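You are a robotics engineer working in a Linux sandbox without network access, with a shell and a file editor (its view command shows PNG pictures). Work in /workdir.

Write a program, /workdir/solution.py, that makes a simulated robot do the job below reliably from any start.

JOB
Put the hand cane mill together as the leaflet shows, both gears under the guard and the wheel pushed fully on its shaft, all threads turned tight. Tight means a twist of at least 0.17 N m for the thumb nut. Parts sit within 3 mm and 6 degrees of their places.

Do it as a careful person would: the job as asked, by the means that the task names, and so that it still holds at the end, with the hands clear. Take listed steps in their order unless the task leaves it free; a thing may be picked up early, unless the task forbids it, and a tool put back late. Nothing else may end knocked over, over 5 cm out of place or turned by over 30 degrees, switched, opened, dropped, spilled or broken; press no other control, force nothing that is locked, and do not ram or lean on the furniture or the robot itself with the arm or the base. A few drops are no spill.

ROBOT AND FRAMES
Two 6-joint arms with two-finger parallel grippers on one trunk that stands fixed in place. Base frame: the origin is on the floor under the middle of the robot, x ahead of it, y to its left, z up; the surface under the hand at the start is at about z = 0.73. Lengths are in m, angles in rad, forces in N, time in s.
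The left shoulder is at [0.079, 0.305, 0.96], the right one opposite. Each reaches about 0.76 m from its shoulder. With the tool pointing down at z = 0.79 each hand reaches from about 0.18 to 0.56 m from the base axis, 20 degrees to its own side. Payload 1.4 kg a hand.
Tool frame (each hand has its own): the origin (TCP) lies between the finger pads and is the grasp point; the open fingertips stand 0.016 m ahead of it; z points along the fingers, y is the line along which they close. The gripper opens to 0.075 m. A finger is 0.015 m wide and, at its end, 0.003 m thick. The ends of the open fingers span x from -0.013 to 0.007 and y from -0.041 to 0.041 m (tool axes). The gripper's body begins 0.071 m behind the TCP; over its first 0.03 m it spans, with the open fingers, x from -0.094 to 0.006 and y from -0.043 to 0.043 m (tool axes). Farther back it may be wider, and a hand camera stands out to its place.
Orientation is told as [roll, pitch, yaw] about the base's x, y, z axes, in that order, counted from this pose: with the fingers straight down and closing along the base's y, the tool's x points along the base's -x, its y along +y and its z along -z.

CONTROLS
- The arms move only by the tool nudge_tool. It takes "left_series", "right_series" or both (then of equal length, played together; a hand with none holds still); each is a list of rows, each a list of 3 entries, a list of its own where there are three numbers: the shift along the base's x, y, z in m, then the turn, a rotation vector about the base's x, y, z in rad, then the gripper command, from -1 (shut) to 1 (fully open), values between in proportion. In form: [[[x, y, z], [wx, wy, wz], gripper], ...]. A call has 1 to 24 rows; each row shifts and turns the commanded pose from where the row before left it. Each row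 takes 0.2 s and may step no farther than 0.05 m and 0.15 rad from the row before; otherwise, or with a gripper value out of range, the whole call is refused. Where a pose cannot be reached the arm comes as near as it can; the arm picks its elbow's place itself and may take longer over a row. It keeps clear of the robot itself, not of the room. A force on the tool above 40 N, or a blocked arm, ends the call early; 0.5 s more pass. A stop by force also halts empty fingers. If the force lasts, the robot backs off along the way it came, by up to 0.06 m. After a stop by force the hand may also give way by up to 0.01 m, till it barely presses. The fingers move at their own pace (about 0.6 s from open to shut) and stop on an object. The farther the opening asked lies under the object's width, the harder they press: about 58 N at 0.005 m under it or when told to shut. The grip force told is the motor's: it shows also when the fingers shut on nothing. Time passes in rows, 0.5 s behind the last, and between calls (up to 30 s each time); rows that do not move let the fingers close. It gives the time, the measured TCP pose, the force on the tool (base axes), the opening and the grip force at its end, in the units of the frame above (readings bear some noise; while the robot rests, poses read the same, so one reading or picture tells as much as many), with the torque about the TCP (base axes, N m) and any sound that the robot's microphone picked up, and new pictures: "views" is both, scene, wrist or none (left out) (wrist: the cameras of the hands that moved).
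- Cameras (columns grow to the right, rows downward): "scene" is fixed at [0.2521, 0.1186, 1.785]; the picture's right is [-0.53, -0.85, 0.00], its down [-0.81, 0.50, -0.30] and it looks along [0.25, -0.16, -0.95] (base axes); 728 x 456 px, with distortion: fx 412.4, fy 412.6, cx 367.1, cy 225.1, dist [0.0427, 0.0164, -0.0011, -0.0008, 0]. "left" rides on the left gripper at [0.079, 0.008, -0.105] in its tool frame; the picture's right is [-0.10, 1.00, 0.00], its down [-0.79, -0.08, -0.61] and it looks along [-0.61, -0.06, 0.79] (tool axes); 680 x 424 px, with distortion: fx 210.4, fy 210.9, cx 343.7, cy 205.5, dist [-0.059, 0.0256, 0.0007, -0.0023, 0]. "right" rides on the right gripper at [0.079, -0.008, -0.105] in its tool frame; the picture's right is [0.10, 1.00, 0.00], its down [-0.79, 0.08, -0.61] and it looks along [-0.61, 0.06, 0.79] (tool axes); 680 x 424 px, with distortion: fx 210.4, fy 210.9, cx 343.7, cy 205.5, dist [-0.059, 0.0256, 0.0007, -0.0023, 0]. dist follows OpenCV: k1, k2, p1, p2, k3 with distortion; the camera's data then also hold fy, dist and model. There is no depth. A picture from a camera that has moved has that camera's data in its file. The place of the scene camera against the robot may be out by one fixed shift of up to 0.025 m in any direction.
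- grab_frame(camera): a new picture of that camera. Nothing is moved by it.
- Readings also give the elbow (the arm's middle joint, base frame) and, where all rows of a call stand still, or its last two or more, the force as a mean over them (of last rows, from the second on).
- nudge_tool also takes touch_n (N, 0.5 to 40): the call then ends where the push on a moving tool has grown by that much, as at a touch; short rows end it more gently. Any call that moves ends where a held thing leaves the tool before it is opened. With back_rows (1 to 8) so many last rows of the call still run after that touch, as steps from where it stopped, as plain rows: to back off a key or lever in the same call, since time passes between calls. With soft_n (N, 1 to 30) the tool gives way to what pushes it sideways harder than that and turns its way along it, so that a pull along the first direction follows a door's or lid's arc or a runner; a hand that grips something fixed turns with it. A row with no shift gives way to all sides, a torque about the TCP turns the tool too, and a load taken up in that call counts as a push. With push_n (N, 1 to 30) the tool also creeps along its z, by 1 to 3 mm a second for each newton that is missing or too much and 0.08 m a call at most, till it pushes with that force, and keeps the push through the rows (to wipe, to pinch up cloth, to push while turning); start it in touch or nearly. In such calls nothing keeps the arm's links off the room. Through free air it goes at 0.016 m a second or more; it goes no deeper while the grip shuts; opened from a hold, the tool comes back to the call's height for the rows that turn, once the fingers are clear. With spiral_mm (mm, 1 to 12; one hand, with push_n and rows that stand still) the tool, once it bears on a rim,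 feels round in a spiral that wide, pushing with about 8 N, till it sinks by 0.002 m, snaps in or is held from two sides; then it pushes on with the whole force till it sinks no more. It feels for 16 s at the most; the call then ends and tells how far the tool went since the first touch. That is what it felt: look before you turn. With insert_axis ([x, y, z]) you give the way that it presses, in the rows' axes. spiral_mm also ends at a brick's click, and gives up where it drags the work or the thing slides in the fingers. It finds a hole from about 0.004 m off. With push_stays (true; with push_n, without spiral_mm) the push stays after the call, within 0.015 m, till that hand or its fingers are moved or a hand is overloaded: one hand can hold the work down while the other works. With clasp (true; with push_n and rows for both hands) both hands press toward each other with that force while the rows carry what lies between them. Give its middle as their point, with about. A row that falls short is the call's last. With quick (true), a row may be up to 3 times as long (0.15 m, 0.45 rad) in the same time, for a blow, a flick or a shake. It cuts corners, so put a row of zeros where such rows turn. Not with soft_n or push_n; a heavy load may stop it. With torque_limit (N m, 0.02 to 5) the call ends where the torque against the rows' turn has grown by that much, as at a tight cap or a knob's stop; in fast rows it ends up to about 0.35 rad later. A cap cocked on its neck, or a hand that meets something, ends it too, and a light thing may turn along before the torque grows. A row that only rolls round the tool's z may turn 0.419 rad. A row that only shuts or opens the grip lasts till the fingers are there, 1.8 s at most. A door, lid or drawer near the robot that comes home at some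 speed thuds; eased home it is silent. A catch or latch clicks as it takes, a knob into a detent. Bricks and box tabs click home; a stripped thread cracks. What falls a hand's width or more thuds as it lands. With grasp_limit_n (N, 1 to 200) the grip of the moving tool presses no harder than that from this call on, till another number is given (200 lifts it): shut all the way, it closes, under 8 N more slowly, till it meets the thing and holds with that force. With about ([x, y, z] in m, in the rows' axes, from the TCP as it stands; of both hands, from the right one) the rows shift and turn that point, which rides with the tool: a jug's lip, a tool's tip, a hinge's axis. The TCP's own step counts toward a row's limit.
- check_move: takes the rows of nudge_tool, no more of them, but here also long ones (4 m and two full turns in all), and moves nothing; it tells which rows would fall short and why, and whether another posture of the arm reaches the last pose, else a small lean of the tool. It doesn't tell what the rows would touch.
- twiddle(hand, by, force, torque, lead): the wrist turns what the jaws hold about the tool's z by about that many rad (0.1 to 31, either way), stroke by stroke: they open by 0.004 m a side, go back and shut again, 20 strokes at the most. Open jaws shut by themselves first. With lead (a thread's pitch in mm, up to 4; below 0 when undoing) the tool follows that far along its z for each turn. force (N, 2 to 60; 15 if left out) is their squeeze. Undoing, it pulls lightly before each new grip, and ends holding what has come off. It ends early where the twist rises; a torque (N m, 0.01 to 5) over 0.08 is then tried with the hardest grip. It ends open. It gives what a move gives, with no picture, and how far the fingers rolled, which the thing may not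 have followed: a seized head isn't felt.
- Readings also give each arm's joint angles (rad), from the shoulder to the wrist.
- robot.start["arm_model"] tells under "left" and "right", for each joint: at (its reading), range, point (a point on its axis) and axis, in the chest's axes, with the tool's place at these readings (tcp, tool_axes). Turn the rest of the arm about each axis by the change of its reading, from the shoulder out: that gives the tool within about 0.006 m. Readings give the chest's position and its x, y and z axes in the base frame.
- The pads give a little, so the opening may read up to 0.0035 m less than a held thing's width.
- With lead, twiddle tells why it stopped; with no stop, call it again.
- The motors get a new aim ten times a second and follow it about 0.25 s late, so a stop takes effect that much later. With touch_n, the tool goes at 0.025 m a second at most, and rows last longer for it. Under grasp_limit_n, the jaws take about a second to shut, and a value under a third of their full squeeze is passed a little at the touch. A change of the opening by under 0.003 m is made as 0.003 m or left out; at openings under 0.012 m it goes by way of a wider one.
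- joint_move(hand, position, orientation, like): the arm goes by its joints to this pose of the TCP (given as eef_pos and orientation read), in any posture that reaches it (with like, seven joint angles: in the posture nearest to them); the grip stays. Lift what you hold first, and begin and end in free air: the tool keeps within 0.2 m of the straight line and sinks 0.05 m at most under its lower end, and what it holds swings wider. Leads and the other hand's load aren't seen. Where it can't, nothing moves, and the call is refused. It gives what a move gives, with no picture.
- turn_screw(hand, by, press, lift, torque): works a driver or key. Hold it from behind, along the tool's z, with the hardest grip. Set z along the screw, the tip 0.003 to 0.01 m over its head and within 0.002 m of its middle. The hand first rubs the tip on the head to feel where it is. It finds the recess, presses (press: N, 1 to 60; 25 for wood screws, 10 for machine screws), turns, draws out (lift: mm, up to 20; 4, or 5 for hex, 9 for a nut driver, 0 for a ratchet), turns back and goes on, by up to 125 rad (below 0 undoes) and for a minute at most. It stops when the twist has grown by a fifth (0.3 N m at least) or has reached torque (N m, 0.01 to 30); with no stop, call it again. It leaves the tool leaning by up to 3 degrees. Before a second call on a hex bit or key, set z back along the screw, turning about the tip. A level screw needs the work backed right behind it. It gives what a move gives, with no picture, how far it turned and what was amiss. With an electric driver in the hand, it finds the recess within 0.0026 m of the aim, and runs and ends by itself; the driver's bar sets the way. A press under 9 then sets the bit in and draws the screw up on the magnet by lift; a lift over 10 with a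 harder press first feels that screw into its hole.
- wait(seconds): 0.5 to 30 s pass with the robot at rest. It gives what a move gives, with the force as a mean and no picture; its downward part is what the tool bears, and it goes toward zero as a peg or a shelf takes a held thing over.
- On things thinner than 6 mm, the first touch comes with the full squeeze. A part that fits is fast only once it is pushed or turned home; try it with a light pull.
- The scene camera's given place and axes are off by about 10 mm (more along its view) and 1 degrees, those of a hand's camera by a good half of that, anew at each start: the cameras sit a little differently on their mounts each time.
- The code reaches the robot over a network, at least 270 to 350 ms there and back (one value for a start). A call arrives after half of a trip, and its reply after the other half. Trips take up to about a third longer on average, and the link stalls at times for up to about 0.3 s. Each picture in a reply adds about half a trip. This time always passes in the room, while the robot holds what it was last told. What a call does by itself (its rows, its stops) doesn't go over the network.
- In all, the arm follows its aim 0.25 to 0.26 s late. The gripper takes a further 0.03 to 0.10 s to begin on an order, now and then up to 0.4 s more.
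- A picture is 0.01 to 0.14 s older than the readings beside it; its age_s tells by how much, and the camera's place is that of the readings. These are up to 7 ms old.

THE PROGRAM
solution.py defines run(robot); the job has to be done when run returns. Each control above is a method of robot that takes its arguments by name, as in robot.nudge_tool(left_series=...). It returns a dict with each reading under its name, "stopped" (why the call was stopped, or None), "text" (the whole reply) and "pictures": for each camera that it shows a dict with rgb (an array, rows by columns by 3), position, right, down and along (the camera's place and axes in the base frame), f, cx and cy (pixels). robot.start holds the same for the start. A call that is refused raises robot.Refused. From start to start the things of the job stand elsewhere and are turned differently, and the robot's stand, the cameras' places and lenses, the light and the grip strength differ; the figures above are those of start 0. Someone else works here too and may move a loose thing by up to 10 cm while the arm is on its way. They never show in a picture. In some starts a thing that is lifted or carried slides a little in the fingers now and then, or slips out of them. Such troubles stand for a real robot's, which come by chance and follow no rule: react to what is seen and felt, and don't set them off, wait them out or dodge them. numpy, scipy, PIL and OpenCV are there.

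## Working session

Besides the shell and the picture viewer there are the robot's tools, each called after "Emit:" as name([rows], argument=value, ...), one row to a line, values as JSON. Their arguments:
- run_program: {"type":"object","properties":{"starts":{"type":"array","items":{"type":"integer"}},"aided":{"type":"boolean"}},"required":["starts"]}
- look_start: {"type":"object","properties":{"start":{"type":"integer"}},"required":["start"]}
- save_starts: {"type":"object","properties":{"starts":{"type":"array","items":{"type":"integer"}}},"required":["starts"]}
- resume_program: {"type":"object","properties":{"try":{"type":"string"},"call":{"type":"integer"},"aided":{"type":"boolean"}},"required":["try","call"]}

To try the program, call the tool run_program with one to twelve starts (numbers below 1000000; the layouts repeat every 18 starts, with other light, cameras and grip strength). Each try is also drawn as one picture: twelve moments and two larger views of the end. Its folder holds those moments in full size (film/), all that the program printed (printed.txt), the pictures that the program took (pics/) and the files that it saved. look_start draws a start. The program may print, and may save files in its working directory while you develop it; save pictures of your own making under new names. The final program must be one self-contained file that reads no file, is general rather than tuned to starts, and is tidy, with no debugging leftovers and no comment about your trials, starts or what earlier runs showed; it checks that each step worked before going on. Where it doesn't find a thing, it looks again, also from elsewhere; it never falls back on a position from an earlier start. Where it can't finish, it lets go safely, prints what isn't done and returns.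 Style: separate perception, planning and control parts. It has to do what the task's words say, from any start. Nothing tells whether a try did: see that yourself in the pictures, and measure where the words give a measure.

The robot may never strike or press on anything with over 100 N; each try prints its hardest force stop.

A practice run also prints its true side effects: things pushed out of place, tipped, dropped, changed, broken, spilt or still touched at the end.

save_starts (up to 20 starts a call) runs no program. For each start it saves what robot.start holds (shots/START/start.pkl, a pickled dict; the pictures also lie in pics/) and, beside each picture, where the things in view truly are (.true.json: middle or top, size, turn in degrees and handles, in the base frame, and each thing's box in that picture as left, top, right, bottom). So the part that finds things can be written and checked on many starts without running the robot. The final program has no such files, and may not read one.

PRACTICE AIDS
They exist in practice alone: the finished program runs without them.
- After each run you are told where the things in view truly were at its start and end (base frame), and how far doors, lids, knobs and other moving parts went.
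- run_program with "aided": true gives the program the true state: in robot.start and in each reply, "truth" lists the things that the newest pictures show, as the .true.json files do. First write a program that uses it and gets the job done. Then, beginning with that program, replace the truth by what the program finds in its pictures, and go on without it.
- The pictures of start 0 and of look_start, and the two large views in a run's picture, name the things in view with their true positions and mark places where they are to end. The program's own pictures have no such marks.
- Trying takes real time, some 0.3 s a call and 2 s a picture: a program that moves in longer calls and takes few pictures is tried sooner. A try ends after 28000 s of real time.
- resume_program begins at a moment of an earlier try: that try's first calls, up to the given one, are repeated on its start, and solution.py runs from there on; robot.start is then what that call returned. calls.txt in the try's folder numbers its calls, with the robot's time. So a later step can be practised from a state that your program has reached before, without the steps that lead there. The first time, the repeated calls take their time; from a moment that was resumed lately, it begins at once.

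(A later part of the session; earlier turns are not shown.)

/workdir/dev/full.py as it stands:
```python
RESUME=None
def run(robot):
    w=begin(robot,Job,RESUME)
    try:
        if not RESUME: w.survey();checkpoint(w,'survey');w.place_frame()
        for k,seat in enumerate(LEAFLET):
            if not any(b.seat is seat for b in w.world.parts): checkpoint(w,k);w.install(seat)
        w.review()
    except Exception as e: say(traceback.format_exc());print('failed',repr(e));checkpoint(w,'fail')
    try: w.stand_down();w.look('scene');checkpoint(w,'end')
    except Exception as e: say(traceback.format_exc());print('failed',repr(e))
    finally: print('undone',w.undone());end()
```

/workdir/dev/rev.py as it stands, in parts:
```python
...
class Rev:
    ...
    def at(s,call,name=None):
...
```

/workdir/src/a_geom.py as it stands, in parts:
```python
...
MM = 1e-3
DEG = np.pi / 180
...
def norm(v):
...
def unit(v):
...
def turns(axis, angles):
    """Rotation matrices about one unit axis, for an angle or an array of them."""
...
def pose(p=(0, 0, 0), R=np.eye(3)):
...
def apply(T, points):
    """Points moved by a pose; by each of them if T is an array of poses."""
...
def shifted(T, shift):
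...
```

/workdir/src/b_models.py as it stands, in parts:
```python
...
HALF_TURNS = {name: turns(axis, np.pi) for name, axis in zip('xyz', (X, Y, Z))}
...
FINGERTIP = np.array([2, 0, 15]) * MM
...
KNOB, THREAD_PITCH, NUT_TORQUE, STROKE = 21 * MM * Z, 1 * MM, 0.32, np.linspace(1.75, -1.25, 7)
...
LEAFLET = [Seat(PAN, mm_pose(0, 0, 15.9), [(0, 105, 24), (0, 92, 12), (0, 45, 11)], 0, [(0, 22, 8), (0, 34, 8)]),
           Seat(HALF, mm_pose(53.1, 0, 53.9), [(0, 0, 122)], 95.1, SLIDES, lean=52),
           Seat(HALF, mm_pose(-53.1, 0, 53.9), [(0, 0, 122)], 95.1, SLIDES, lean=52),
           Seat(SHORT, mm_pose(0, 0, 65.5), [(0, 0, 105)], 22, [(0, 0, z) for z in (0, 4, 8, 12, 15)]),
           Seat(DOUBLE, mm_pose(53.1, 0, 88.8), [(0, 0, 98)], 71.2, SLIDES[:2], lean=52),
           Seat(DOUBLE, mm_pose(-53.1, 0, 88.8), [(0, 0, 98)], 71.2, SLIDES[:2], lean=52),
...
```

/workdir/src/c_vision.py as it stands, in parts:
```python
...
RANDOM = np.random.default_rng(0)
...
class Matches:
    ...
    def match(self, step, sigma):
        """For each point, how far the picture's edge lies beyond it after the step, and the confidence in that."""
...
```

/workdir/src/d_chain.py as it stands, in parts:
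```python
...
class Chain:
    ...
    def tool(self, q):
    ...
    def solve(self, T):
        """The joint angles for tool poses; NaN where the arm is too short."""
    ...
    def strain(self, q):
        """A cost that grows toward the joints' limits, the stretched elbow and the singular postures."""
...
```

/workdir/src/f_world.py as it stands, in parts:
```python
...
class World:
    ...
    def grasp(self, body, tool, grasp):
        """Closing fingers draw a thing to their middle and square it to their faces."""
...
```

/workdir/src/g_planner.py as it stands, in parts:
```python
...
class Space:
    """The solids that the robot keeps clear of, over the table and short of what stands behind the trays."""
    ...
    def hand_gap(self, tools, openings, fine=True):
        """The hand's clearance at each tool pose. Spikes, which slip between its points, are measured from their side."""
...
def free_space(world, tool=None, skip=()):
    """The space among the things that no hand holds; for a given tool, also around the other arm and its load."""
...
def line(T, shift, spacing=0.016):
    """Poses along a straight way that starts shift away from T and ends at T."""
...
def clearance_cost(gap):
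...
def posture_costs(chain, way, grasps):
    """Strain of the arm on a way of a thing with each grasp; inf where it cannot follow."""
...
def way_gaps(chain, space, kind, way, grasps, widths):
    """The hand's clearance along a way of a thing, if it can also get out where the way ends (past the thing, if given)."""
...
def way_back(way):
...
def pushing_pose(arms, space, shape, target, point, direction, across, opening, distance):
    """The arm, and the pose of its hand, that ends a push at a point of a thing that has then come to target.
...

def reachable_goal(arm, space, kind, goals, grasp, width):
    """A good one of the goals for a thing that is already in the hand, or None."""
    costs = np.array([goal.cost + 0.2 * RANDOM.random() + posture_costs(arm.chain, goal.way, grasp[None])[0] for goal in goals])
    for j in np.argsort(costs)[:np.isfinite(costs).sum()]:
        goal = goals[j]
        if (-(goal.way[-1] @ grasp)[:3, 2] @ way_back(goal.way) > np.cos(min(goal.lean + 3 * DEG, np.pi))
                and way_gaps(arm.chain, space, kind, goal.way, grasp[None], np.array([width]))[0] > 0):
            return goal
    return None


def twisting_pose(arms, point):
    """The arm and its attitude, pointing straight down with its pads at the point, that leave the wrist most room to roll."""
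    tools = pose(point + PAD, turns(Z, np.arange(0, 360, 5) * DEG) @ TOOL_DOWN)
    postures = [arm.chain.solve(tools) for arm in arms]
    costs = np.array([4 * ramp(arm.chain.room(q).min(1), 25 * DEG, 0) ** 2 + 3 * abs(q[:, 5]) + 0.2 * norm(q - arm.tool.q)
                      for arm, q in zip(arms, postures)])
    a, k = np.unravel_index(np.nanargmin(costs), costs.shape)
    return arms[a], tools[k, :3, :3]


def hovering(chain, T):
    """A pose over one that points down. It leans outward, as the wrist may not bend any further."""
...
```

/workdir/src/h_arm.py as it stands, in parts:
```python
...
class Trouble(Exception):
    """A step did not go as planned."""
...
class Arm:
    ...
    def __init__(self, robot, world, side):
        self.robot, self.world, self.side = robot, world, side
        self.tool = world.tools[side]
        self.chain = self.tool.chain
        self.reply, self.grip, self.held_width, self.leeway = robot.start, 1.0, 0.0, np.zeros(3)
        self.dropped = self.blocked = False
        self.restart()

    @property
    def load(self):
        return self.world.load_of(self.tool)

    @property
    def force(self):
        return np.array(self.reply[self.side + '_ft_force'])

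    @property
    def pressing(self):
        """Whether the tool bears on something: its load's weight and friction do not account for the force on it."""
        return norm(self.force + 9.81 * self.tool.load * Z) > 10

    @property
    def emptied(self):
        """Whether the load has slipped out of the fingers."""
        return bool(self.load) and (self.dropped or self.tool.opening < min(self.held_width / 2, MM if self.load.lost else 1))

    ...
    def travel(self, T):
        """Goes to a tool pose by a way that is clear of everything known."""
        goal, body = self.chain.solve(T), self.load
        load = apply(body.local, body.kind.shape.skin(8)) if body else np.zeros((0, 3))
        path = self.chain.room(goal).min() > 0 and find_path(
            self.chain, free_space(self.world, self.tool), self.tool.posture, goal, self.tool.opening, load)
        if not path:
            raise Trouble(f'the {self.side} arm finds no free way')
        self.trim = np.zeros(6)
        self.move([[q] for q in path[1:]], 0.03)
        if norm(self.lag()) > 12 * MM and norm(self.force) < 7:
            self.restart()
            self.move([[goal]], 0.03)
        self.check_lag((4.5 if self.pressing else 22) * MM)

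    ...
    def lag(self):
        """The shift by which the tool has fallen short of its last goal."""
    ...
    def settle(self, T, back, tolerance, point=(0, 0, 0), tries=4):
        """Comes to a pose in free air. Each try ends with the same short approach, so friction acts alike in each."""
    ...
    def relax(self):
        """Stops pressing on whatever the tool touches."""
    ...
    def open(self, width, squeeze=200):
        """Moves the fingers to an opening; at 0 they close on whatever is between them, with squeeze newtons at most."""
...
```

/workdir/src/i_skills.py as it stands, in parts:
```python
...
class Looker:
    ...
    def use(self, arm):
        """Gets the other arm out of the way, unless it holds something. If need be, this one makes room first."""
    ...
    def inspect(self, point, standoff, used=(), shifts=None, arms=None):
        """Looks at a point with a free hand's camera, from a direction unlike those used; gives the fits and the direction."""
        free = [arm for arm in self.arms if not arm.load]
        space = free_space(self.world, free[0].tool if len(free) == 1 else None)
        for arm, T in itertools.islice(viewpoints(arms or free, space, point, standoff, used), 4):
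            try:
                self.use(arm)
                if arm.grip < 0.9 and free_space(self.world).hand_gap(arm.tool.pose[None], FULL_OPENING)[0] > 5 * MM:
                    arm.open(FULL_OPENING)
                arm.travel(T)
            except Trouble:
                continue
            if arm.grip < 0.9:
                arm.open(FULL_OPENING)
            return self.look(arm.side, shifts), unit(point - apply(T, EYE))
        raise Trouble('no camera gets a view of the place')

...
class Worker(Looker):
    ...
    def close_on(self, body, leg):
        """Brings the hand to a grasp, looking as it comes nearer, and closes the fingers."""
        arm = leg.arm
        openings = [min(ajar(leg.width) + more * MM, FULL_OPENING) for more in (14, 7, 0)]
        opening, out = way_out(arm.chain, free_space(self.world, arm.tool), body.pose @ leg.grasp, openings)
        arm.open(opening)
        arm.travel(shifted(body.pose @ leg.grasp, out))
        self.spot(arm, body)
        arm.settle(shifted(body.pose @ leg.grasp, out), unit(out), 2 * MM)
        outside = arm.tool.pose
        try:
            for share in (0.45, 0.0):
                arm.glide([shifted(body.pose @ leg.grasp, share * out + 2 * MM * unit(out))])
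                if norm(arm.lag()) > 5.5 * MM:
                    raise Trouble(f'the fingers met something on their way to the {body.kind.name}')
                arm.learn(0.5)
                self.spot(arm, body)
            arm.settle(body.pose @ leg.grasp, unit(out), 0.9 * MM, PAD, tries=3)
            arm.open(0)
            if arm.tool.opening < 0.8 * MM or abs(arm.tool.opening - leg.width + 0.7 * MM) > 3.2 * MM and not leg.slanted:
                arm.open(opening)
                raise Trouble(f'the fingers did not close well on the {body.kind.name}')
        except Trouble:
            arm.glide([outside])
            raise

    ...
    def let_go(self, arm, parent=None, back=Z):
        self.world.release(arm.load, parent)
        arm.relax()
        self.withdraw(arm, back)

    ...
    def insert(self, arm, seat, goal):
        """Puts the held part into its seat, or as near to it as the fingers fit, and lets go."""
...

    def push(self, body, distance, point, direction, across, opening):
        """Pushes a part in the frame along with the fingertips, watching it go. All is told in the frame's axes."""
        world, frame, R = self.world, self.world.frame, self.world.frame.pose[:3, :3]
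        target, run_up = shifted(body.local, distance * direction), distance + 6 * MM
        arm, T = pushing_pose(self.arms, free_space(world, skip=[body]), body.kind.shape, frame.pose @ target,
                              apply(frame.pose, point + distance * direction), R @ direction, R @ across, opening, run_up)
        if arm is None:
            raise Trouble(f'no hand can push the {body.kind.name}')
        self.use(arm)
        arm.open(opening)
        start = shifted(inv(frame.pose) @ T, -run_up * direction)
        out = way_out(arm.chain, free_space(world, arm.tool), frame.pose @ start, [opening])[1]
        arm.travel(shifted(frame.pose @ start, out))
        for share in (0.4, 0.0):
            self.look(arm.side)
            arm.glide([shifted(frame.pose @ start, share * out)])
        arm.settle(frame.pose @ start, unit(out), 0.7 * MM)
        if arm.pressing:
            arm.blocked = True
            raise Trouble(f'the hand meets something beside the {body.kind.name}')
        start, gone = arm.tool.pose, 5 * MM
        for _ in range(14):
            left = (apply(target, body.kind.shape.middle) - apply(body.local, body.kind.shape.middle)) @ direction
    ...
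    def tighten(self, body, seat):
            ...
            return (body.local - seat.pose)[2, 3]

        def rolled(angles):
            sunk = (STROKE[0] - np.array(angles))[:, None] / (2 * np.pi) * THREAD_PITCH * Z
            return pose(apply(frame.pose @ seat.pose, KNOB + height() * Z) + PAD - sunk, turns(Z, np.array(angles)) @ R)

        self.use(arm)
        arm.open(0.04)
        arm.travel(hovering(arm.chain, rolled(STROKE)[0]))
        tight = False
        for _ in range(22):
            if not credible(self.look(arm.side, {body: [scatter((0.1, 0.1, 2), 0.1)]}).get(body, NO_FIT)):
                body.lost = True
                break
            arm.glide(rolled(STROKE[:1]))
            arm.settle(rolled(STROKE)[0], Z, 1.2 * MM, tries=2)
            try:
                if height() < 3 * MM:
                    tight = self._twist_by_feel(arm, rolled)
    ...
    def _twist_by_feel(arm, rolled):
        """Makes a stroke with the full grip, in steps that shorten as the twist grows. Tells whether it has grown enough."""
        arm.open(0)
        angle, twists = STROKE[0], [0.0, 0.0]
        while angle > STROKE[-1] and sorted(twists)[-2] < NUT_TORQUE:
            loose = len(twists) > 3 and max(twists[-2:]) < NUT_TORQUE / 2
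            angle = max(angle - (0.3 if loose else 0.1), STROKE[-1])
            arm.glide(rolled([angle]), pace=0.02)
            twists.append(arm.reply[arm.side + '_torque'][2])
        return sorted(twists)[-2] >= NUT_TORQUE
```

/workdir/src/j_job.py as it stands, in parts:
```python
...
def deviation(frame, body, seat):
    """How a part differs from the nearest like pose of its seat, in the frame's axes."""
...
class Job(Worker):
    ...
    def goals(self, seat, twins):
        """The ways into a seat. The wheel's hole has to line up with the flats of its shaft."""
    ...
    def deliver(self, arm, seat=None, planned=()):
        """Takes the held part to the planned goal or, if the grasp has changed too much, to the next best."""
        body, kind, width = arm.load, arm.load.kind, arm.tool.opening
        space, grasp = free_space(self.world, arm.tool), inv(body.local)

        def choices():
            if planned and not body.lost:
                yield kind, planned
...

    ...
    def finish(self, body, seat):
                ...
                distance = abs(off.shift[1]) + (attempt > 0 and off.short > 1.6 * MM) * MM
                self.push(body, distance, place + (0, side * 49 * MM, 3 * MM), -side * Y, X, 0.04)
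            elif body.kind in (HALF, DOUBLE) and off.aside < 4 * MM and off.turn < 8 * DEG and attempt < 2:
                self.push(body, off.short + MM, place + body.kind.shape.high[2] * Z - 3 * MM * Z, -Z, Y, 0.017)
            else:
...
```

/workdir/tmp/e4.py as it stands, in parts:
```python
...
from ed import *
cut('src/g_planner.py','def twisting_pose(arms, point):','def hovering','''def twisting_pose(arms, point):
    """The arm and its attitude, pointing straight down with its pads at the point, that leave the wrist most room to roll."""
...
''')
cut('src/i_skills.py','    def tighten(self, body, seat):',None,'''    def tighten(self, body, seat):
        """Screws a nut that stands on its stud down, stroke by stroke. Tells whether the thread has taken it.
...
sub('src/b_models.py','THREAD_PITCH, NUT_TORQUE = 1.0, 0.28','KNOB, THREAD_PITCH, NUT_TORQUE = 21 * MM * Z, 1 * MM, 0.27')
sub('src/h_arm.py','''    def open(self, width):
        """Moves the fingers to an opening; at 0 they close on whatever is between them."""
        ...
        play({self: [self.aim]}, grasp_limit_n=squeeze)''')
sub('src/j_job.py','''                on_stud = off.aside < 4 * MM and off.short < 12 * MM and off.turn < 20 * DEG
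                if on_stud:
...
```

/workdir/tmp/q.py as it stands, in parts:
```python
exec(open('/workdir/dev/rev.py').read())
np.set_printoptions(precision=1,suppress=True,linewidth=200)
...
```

```bash
cd /workdir; python - <<'E'
import sys;sys.path.insert(0,'/workdir/dev');from ed import *
g='src/g_planner.py';h='src/h_arm.py';i='src/i_skills.py';j='src/j_job.py'
cut(g,'def reachable_goal(','def twisting_pose(','''def reachable_goal(arm, space, kind, goals, grasp, width):
    """A good one of the goals for a thing that is already in the hand, or None."""
    costs = np.array([goal.cost + 0.2 * RANDOM.random() + posture_costs(arm.chain, goal.way, grasp[None])[0] for goal in goals])
    free = [(np.inf, -1, None)]
    for j in np.argsort(costs):
        if costs[j] >= min(free)[0] or len(free) > 16:
            break
        goal = goals[j]
        if -(goal.way[-1] @ grasp)[:3, 2] @ way_back(goal.way) > np.cos(min(goal.lean + 3 * DEG, np.pi)):
            gap = way_gaps(arm.chain, space, kind, goal.way, grasp[None], np.array([width]))[0]
            if gap > 0:
                free.append((costs[j] + clearance_cost(gap + 0.8 * MM), j, goal))
    return min(free)[2]


''')
sub(j,"body, kind, width = arm.load, arm.load.kind, arm.tool.opening\n","body, kind, width = arm.load, arm.load.kind, arm.tool.opening + PAD_GIVE\n")
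sub(h,'''    @property
    def pressing(self):
        """Whether the tool bears on something: its load's weight and friction do not account for the force on it."""
        return norm(self.force + 9.81 * self.tool.load * Z) > 10
''','''    @property
    def pressure(self):
        """The force on the tool that its load's weight does not account for."""
        return norm(self.force + 9.81 * self.tool.load * Z)

    @property
    def pressing(self):
        """Whether the tool bears on something, beyond what friction may feign."""
        return self.pressure > 10
''')
sub(h,"if norm(self.lag()) > 12 * MM and norm(self.force) < 7:","if norm(self.lag()) > 4.5 * MM and self.pressure < 6:")
sub(i,'''        arm.travel(hovering(arm.chain, rolled(STROKE)[0]))
''','''        arm.travel(hovering(arm.chain, rolled(STROKE)[0]))
        arm.settle(hovering(arm.chain, rolled(STROKE)[0]), Z, 2.5 * MM)
''')
sub(i,'''        return sorted(twists)[-2] >= NUT_TORQUE''','''        arm.relax()
        return sorted(twists)[-2] >= NUT_TORQUE''')
sub(i,'''        arm.travel(shifted(frame.pose @ start, out))
        for share''','''        arm.travel(shifted(frame.pose @ start, out))
        arm.settle(shifted(frame.pose @ start, out), unit(out), 2 * MM)
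        for share''')
sub(i,"abs(arm.tool.opening - leg.width + 0.7 * MM)","abs(arm.tool.opening + PAD_GIVE - leg.width)")
E
grep -n "^PAD\b\|^PAD,\|PAD =" src/*.py; awk '$1>=86 && $1<=128' runs/029_start37/log.txt | grep -v "MOVED\| look" | sed 's/ tz.*//; s/  */ /g'| cut -c1-130; grep -n -A26 "^def pushing_pose" src/g_planner.py
```

```text
src/b_models.py:171:PAD = np.array([0, 0, 6]) * MM
86 > l 6 p [432.2 187.8 777.2] lag [-0.1 -0.7 0.5] [ 0.2 -0.1 -0.1] F [ 1.4 0. -1.2] w 2.4
87 > l 5 p [425.7 180.7 776.9] lag [ 0.1 -0.7 0.7] [ 0.2 -0.1 -0.1] F [ 2.2 -0.3 -1.5] w 2.4
88 > l 5 p [419. 173. 777.4] lag [ 0.6 0.1 -0. ] [ 0.1 -0. -0.1] F [ 2.3 -0.1 -1.2] w 2.4
89 > l 5 p [413.4 166. 777.5] lag [ 0. 0. -0.4] [ 0.1 -0. -0.1] F [ 2. -0.6 -2.3] w 2.4
90 > l 5 p [407.1 159.1 777.4] lag [ 0.1 -0.2 -0.5] [ 0.1 -0.1 -0.2] F [ 1.6 -0.6 -2.8] w 2.4
91 > l 3 p [402.7 152.5 775.9] lag [-2.8 -1.8 -1.9] [-0.3 0.6 0. ] F [3.2 0. 2.9] w 2.4
92 let_go left frame0 [ 0. 0. 1000.]
93 > l 2 p [403.5 153.7 776.3] lag [-0.5 -0.1 -0.6] [-0.1 0.1 -0.1] F [-1.3 1.9 -0.6] w 2.4
93 withdraw left [ 0. 0. 1000.]
94 > l 1 p [403. 152.8 776.1] lag [ 0. 0.8 -0.4] [-0.3 0.1 -0.2] F [-0.6 0.7 -0.1] w 19.2
95 > l 7 p [404.6 153.8 815.3] lag [-1.1 -0. 0.9] [ 0. 0. -0.3] F [ 0.1 -1. -1.3] w 19.2
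95 get_free
95 finish juice_pan8 juice pan
95 examine juice_pan8 juice pan
96 OFF [ 1.1 37.7 4.7] 4.4
96 push juice_pan8 0.0377 [ 1.1 86.7 33.3] [ -0. -1000. -0.] [1000. 0. 0.] 0.04
96 TROUBLE push no hand can push the juice pan
96 TROUBLE finish no hand can push the juice pan
96 recover 
96 get_free
96 finish juice_pan8 juice pan
96 examine juice_pan8 juice pan
97 OFF [ 0.8 37.7 5.1] 4.5
97 push juice_pan8 0.0377 [ 0.8 86.7 33.7] [ -0. -1000. -0.] [1000. 0. 0.] 0.04
98 > l 1 p [403.8 152.6 815.4] lag [-1.2 0.1 0.4] [ 0. 0. -0.3] F [ 1.5 -0.1 -1.4] w 40.0
99 > l 19 p [418.8 167.5 801.5] lag [-0.3 0.7 -1.5] [-0.2 0.3 -0.4] F [-2.7 0.3 0.5] w 40.0
101 > l 3 p [414.5 164.4 789.4] lag [ 0.2 -0.8 -2.4] [-0.4 0.2 0.2] F [-0.9 0.8 0.9] w 40.0
103 > l 2 p [412.6 161.3 779.7] lag [-0.8 -0.9 -1.5] [-0. 0.3 0.1] F [ 1.2 0.1 -0.4] w 40.0
104 > l 5 p [411.5 161.1 779.4] lag [ 0.3 -0.7 -1.2] [-0.1 0.2 0.2] F [0.5 0.1 0.4] w 40.0
105 > l 5 p [411.9 161. 779.7] lag [-0.1 -0.6 -1.5] [-0.1 0.2 0.2] F [ 0.3 -0.2 1.6] w 40.0
106 > l 5 p [412.2 159.9 779.2] lag [-0.4 0.5 -1. ] [-0. 0.3 0.3] F [0.2 0.7 1. ] w 40.0
107 > l 5 p [412.4 159.7 778.8] lag [-0.6 0.7 -0.6] [-0.2 -0.1 -0. ] F [0.2 1.1 0.7] w 40.0
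108 > l 7 p [403.7 152.5 777.2] lag [-1.3 -4. 1.6] [-0.4 -0.1 -0.1] F [4.8 5.5 1.9] w 39.6
110 > l 6 p [398.7 148.4 776.7] lag [-3.1 -7.4 2.2] [-1.4 0.6 -0.2] F [5.5 7.5 1.1] w 38.8
112 > l 9 p [402.8 154. 824. ] lag [-0.1 -0.9 0.6] [-0.5 -0.1 -0.1] F [ 1.1 -0.8 -1.5] w 40.0
112 examine juice_pan8 juice pan
113 OFF [ 0.4 19.1 4.9] 3.7
113 push juice_pan8 0.02012 [ 0.4 68.1 33.5] [ -0. -1000. -0.] [1000. 0. 0.] 0.04
114 > l 1 p [401.7 152.3 823.8] lag [-0.2 -0.8 0.5] [-0.4 0.1 -0.2] F [ 1.1 0.1 -1.3] w 40.0
116 > l 30 p [404.2 154. 818.4] lag [ 2.2 1.1 -2.1] [0.2 0.1 0.7] F [-3.6 0. 0. ] w 40.0
118 > l 6 p [400.9 149.6 795.6] lag [ 1.5 1. -2.5] [ 0.1 -0. 0.4] F [0.7 0.3 0.9] w 40.0
120 > l 3 p [398.6 146.9 780.2] lag [ 1. 0.6 -2.6] [-0.2 0.1 0.6] F [-0.2 0.7 0.6] w 40.0
121 > l 5 p [398.4 147.9 779.6] lag [ 1.1 -0.4 -2. ] [-0.1 0. 0.5] F [0. 0. 0.6] w 40.0
122 > l 5 p [399.8 147.1 778.5] lag [-0.3 0.4 -0.9] [-0. -0.2 -0. ] F [-0.9 0.4 1.3] w 40.0
123 > l 5 p [399.4 147.3 777.6] lag [ 0.1 0.1 -0. ] [-0. -0.3 -0.1] F [ 1.5 0.1 -0.2] w 40.0
124 > l 7 p [389.1 137.8 774.6] lag [ 0.2 -1.7 3.1] [-0.3 -0.1 0. ] F [ 2.3 0.3 -0.6] w 40.0
126 > l 3 p [386.5 134.2 774.9] lag [-0.2 -1.6 2.8] [-0.3 -0.1 0.1] F [ 2.4 0.3 -1.1] w 40.0
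128 > l 2 p [384.4 133.3 774.6] lag [ 0.7 -2. 3.1] [-0.4 -0.1 0. ] F [ 1.6 0.3 -2.2] w 40.0
563:def pushing_pose(arms, space, shape, target, point, direction, across, opening, distance):
564-    """The arm, and the pose of its hand, that ends a push at a point of a thing that has then come to target.
565-
566-    The fingertips stand side by side along across.
567-    """
568-    ahead = np.c_[np.cross(across, direction), across, direction]
569-    tilted = turns(across, np.arange(-75, 76, 5) * DEG) @ ahead
570-    R = np.concatenate([tilted, tilted @ HALF_TURNS['z']])
571-    tools = pose(point - R @ FINGERTIP, R)
572-    costs = np.array([np.maximum(*(arm.chain.strain(arm.chain.solve(shifted(tools, -d * direction))) for d in (0, distance)))
573-                      + 0.1 * np.nan_to_num(norm(arm.chain.solve(tools) - arm.tool.q)) for arm in arms])
574-    costs += 2 * (1 - R[:, :, 2] @ unit(direction - Z)) + 0.15 * RANDOM.random(costs.shape)
575-    thing, backs, best = Space([(shape, target)], floor=-np.inf), np.arange(0, 14, 0.5) * MM, (np.inf, None, None)
576-    for a, k in zip(*np.unravel_index(np.argsort(costs, axis=None), costs.shape)):
577-        if costs[a, k] >= best[0]:
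578-            break
579-        clear = thing.hand_gap(shifted(tools[k], -backs[:, None] * direction), opening) > 0
580-        T = shifted(tools[k], -backs[clear.argmax()] * direction)
581-        cost = costs[a, k] + clearance_cost(space.hand_gap(line(T, -distance * direction, 0.008), opening).min() - MM)
582-        if clear.any() and cost < best[0]:
583-            best = cost, arms[a], T
584-    return best[1:]
585-
586-
587-def reachable_goal(arm, space, kind, goals, grasp, width):
588-    """A good one of the goals for a thing that is already in the hand, or None."""
589-    costs = np.array([goal.cost + 0.2 * RANDOM.random() + posture_costs(arm.chain, goal.way, grasp[None])[0] for goal in goals])
```

```bash
cd /workdir; python - <<'E'
import sys;sys.path.insert(0,'/workdir/dev');from ed import *
sub('src/b_models.py',"PAD = np.array([0, 0, 6]) * MM","PAD, PAD_GIVE = np.array([0, 0, 6]) * MM, 0.9 * MM")
E
cat > tmp/q.py <<'E'
exec(open('/workdir/dev/rev.py').read())
np.set_printoptions(precision=1,suppress=True,linewidth=200)
import re
for f in sorted(glob.glob('/workdir/runs/02[39]_*/log.txt')):
    run=f.split('/')[-2];m=[l for l in open(f) if re.match(r'\d+ +push juice',l)]
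    if not m: continue
    c=int(m[0].split()[0]);R=Rev(run);R.at(c);W=R.W;w=R.w;b=W.bodies[8];frame=W.frame;Rm=frame.pose[:3,:3]
    off=deviation(frame,b,LEAFLET[0]);place=apply(b.local,b.kind.shape.middle);point=place+(0,49*MM,3*MM);direction=-Y;out=[]
    for opening in (.04,.02):
      for share in (1,.5,.25):
        distance=abs(off.shift[1])*share
        target=shifted(b.local,distance*direction);sp=free_space(W,skip=[b])
        arm,T=pushing_pose(w.arms,sp,b.kind.shape,frame.pose@target,apply(frame.pose,point+distance*direction),Rm@direction,Rm@X,opening,distance+6*MM)
        out.append('-' if arm is None else '%.1f'%(sp.hand_gap(line(T,-(distance+6*MM)*Rm@direction,.008),opening).min()*1e3)+'/%d'%(np.arccos(-T[2,2])/DEG))
    print(run,c,'%.0f'%(off.shift[1]*1e3),*out)
E
python tmp/q.py
```

```text
023_start11 214 29 6.9/25 12.1/35 12.5/30 6.5/30 12.1/35 12.2/35
023_start13 218 34 6.4/15 10.8/35 11.2/30 6.4/15 11.2/30 10.8/35
023_start17 161 32 10.8/20 15.0/20 16.4/25 10.8/20 15.0/20 16.4/25
023_start19 96 37 - - 2.9/25 5.3/25 5.9/20 9.0/20
023_start21 141 37 11.4/45 17.4/40 17.7/40 11.0/45 10.1/30 16.1/30
023_start22 147 31 6.8/25 12.0/35 12.0/35 6.4/30 12.0/35 12.4/30
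023_start32 197 34 5.3/25 10.5/35 10.5/35 6.1/15 10.5/35 11.3/25
023_start6 185 34 6.5/15 11.0/20 12.5/15 6.5/15 10.6/15 12.1/20
029_start22 121 31 7.3/30 12.9/35 13.3/30 7.3/30 13.1/30 13.6/25
029_start23 228 33 8.6/30 10.7/25 11.9/20 8.3/35 14.0/30 15.4/20
029_start25 132 31 5.9/25 10.1/30 11.9/25 6.7/15 9.6/35 11.5/30
029_start26 165 33 9.7/35 16.0/30 10.4/35 8.8/30 15.1/35 13.9/30
029_start27 112 33 10.0/24 15.1/24 15.2/29 9.6/29 15.2/29 15.2/29
029_start28 153 30 6.9/15 11.3/35 11.7/30 6.5/20 11.3/35 11.3/35
029_start30 208 29 5.9/30 11.4/30 11.9/30 6.7/20 11.4/30 11.9/30
029_start34 126 32 6.6/30 12.6/30 12.2/35 7.0/25 12.2/35 12.2/35
029_start37 96 38 - - 2.1/25 2.5/25 5.3/25 6.0/20
```

```bash
cd /workdir; python - <<'E'
import sys;sys.path.insert(0,'/workdir/dev');from ed import *
g='src/g_planner.py';h='src/h_arm.py';i='src/i_skills.py';j='src/j_job.py'
cut(g,'def pushing_pose(','def reachable_goal(','''def pushing_pose(arms, space, shape, target, point, direction, across, openings, distance):
    """The arm, its hand's pose and its opening that end a push at a point of a thing that has then come to target.

    The fingertips stand side by side along across. The first of the openings is liked best.
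    """
    ahead = np.c_[np.cross(across, direction), across, direction]
    tilted = turns(across, np.arange(-75, 76, 5) * DEG) @ ahead
    R = np.concatenate([tilted, tilted @ HALF_TURNS['z']])
    tools = pose(point - R @ FINGERTIP, R)
    costs = np.array([np.maximum(*(arm.chain.strain(arm.chain.solve(shifted(tools, -d * direction))) for d in (0, distance)))
                      + 0.1 * np.nan_to_num(norm(arm.chain.solve(tools) - arm.tool.q)) for arm in arms])
    costs += 2 * (1 - R[:, :, 2] @ unit(direction - Z)) + 0.15 * RANDOM.random(costs.shape)
    costs = costs + 0.4 * np.arange(len(openings))[:, None, None]
    thing, backs, best = Space([(shape, target)], floor=-np.inf), np.arange(0, 14, 0.5) * MM, (np.inf, None, None, None)
    for o, a, k in zip(*np.unravel_index(np.argsort(costs, axis=None), costs.shape)):
        if costs[o, a, k] >= best[0]:
            break
        clear = thing.hand_gap(shifted(tools[k], -backs[:, None] * direction), openings[o]) > 0
        T = shifted(tools[k], -backs[clear.argmax()] * direction)
        gap = space.hand_gap(line(T, -distance * direction, 0.008), openings[o]).min()
        if clear.any() and costs[o, a, k] + clearance_cost(gap - MM) < best[0]:
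            best = costs[o, a, k] + clearance_cost(gap - MM), arms[a], T, openings[o]
    return best[1:]


''')
cut(i,'    def push(self, body, distance','        self.use(arm)\n        arm.open(opening)\n        start = shifted(inv','''    def push(self, body, distance, point, direction, across, openings):
        """Pushes a part in the frame along with the fingertips, watching it go. All is told in the frame's axes.

        Where no hand has room for the whole way, it pushes only some of it.
        """
        world, frame, R = self.world, self.world.frame, self.world.frame.pose[:3, :3]
        for way in (distance, distance / 2, distance / 4):
            target, run_up = shifted(body.local, way * direction), way + 6 * MM
            arm, T, opening = pushing_pose(
                self.arms, free_space(world, skip=[body]), body.kind.shape, frame.pose @ target,
                apply(frame.pose, point + way * direction), R @ direction, R @ across, openings, run_up)
            if arm:
                break
        else:
            raise Trouble(f'no hand can push the {body.kind.name}')
''')
sub(j,"-side * Y, X, 0.04)","-side * Y, X, (0.04, 0.02))")
sub(j,"-Z, Y, 0.017)","-Z, Y, (0.017,))")
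E
sed -i 's/arm,T=pushing_pose/arm,T,opening=pushing_pose/; s/for opening in (.04,.02):/for ops in ((.04,.02),):/; s/Rm@X,opening,/Rm@X,ops,/; s/(np.arccos(-T\[2,2\])\/DEG))/(np.arccos(-T[2,2])\/DEG)+"w%d"%(opening*1e3))/' tmp/q.py; python tmp/q.py; awk '$1>=1197 && $1<=1222' runs/029_start28/log.txt | grep -v "MOVED" | sed 's/look \(left\|right\).*\*/look \1 */;s/ tz.*//; s/  */ /g'| cut -c1-130 | head -30
```

```text
023_start11 214 29 6.9/25w40 12.1/35w40 12.5/30w40
023_start13 218 34 6.4/15w40 11.3/25w40 10.8/35w40
023_start17 161 32 11.3/15w40 15.0/20w40 16.8/20w40
023_start19 96 37 5.3/25w20 7.1/25w20 9.0/20w20
023_start21 141 37 11.4/45w40 16.7/45w40 17.7/40w40
023_start22 147 31 7.2/20w40 12.3/30w40 12.4/30w40
023_start32 197 34 6.1/15w40 10.5/35w40 10.9/30w40
023_start6 185 34 6.5/15w40 11.0/20w40 12.1/20w40
029_start22 121 31 7.3/30w40 13.1/30w40 13.3/30w40
029_start23 228 33 9.0/25w40 10.7/25w40 9.4/30w40
029_start25 132 31 6.7/15w40 10.1/30w40 11.9/25w40
029_start26 165 33 9.7/35w40 11.4/35w40 10.4/35w40
029_start27 112 33 10.0/24w40 15.1/29w40 15.2/29w40
029_start28 153 30 6.9/15w40 11.3/35w40 12.1/25w40
029_start30 208 29 6.3/25w40 11.4/30w40 12.3/25w40
029_start34 126 32 6.6/30w40 12.2/35w40 12.2/35w40
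029_start37 96 38 2.5/25w20 5.3/25w20 6.0/20w20
1197 > l 1 p [685.6 198.3 760.7] lag [0.4 0.8 0.5] [-0.2 0.1 0.2] F [ 4.7 0.1 -1.1] w 61.6
1198 > l 6 p [686.2 196.9 773. ] lag [-0.6 1.4 1. ] [-0.2 0. 0.2] F [ 2.2 -0.5 -2.4] w 61.6
1199 !! nudge_tool stopped in row 6 (left hand): the held thing left the tool; the commanded pose is now the measured one [] 
1199 > l 6 p [686.3 198. 801.1] lag [-0.1 0. -0.2] [ 0. 0. -0.] F [ 3. -0.7 -0.9] w 0.0
1199 TROUBLE pick a move ended early (stopped in row 6 (left hand): the held thing left the tool; the commanded pose is now the me
1199 TROUBLE fetch a move ended early (stopped in row 6 (left hand): the held thing left the tool; the commanded pose is now the m
1199 recover 
1200 look left rig2:78/267 han17:69/189 lef1:68/168
1200 get_free
1200 locate feed_chute10
1200 search feed_chute10 [670.8 204.7 750. ] 0.33
1200 -> fit 0.72/173[679.6 199.2 741.8] fit 0.43/172[818. 274.4 760.9] fit 0.46/90[806.8 -48.4 769. ]
1200 inspect [679.6 199.2 741.8] 0.1445
1201 > l 1 p [686.8 197.3 801.7] lag [-0.4 -0.1 -0.6] [0. 0.1 0.1] F [ 2.5 -0.3 -0.9] w 74.8
1202 > l 12 p [606.4 171.2 863.3] lag [-0.7 1. -0.3] [0.5 0.3 0.1] F [ 4.4 -3.1 -0.2] w 74.8
1203 look left rig2:75/233 lef1:57/94
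1203 search feed_chute10 [679.6 199.2 741.8] 0.12
1203 -> fit 0.73/116[679.9 199.1 742.8] fit 0.48/105[694.9 191.3 747.3] fit 0.47/112[680.4 194.8 740.1]
1203 adopt feed_chute10 fit 0.73/116
1203 inspect [679.9 199.1 742.8] 0.0917 
1204 > l 9 p [642.1 230.1 820.1] lag [-0.5 1.1 -0.4] [ 0.1 -0.1 -0.3] F [2.2 0.6 0. ] w 74.8
1205 look left rig2:73/141 fra0:76/213 fee10:74/161 jui8:63/152 han17:64/115 sho7:66/66 dou12:47/64 hal11:46/27 lon15:63/69 hal13:
1205 search feed_chute10 [680.2 198.6 742.5] 0.025
1205 -> fit 0.74/161[680.4 198.4 742.3] fit 0.74/161[680.4 198.4 742.3] fit 0.58/150[680.9 197.7 741.7]
1205 adopt feed_chute10 fit 0.74/161
1205 fetch feed_chute10 feed chute 
1205 route LLL 13.5
1205 pick feed_chute10 left w62 g[-16.9 9. 62.5] z[81 0 59] to [349. 361.8 734.9] 
1205 close_on feed_chute10 left w62 g[-16.9 9. 62.5] z[81 0 59] to [349. 361.8 734.9]
1206 > l 1 p [642.3 231.2 821.3] lag [-0.4 1.2 -0.6] [ 0.1 -0.1 -0.3] F [0.6 0.4 0.1] w 74.8
```

```bash
cd /workdir; python dev/build.py; cat dev/build.py; python dev/lint.py | grep -v "unused local" | cut -c1-200; wc -l src/*.py; sed -n 1,40p src/a_geom.py
```

```text
2951 lines
import sys,glob
s=''.join(open(f).read() for f in sorted(glob.glob('/workdir/src/*.py')))
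for f in sys.argv[1:]: s+='\n\n'+open(f).read()
s=s.replace('import itertools\n','import os;os.environ["OMP_NUM_THREADS"]="1";os.environ["OPENBLAS_NUM_THREADS"]="1"\nimport itertools\n',1) if len(sys.argv)>1 else s
compile(s,'solution.py','exec');open('/workdir/solution.py','w').write(s);print(s.count('\n'),'lines')
unused: ['NONE']
unknown attrs: {'LEAST_REACH', 'STIFFNESS', 'JOINTS', 'DEVIATIONS', 'CORNER', 'CELL', 'MOST_TRIM', 'LEG_COST'}
long lines: 13 of 2951
   298 src/a_geom.py
   225 src/b_models.py
   235 src/c_vision.py
    94 src/d_chain.py
   141 src/e_estimate.py
   386 src/f_world.py
   616 src/g_planner.py
   218 src/h_arm.py
   501 src/i_skills.py
   237 src/j_job.py
  2951 total
"""Puts the hand cane mill together with two soft arms, guided by models fitted to the cameras' pictures."""
import itertools
from collections import Counter, namedtuple
from functools import cached_property

import cv2
import numpy as np
from scipy.ndimage import map_coordinates
from scipy.spatial import ConvexHull, cKDTree
from scipy.spatial.transform import Rotation

# ======================================================================================
# Geometry
# ======================================================================================
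MM = 1e-3
DEG = np.pi / 180
X, Y, Z = np.eye(3)
SAME = np.eye(4)
TOOL_DOWN = np.diag([-1.0, 1.0, -1.0])
TABLE = 0.73
NEAR_EDGE = 0.18
FAR_ENOUGH = 0.024


def norm(v):
    return np.linalg.norm(v, axis=-1)


def unit(v):
    return v / (norm(v)[..., None] + 1e-12)


def ramp(value, low, high):
    return np.clip((value - low) / (high - low), 0, 1)


def wrap(angle, period=2 * np.pi):
    return (angle + period / 2) % period - period / 2
```

```bash
cd /workdir; awk 'length>125 {print FILENAME":"FNR": "length}' src/*.py | tr '\n' ' '; awk '{c[int((length-1)/5)*5+5]++} END{for(k=105;k<=140;k+=5) print k, c[k]}' solution.py | tr '\n' ';'; grep -n "NONE" src/*.py; python dev/build.py dev/wrap.py dev/full.py; cp -r src old/src_ctx14c
```

```text
src/c_vision.py:112: 127 src/f_world.py:201: 129 src/g_planner.py:192: 131 src/g_planner.py:477: 128 src/g_planner.py:515: 126 src/g_planner.py:520: 126 src/g_planner.py:590: 128 src/g_planner.py:604: 126 src/h_arm.py:69: 126 src/i_skills.py:41: 127 src/i_skills.py:282: 129 src/i_skills.py:372: 129 src/j_job.py:24: 130 105 95;110 78;115 83;120 52;125 26;130 12;135 1;140 ;src/b_models.py:6:NONE, BLUE, BRASS, RED, YELLOW, BLACK, STEEL, WOOD, WHITE = range(9)
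3078 lines
```

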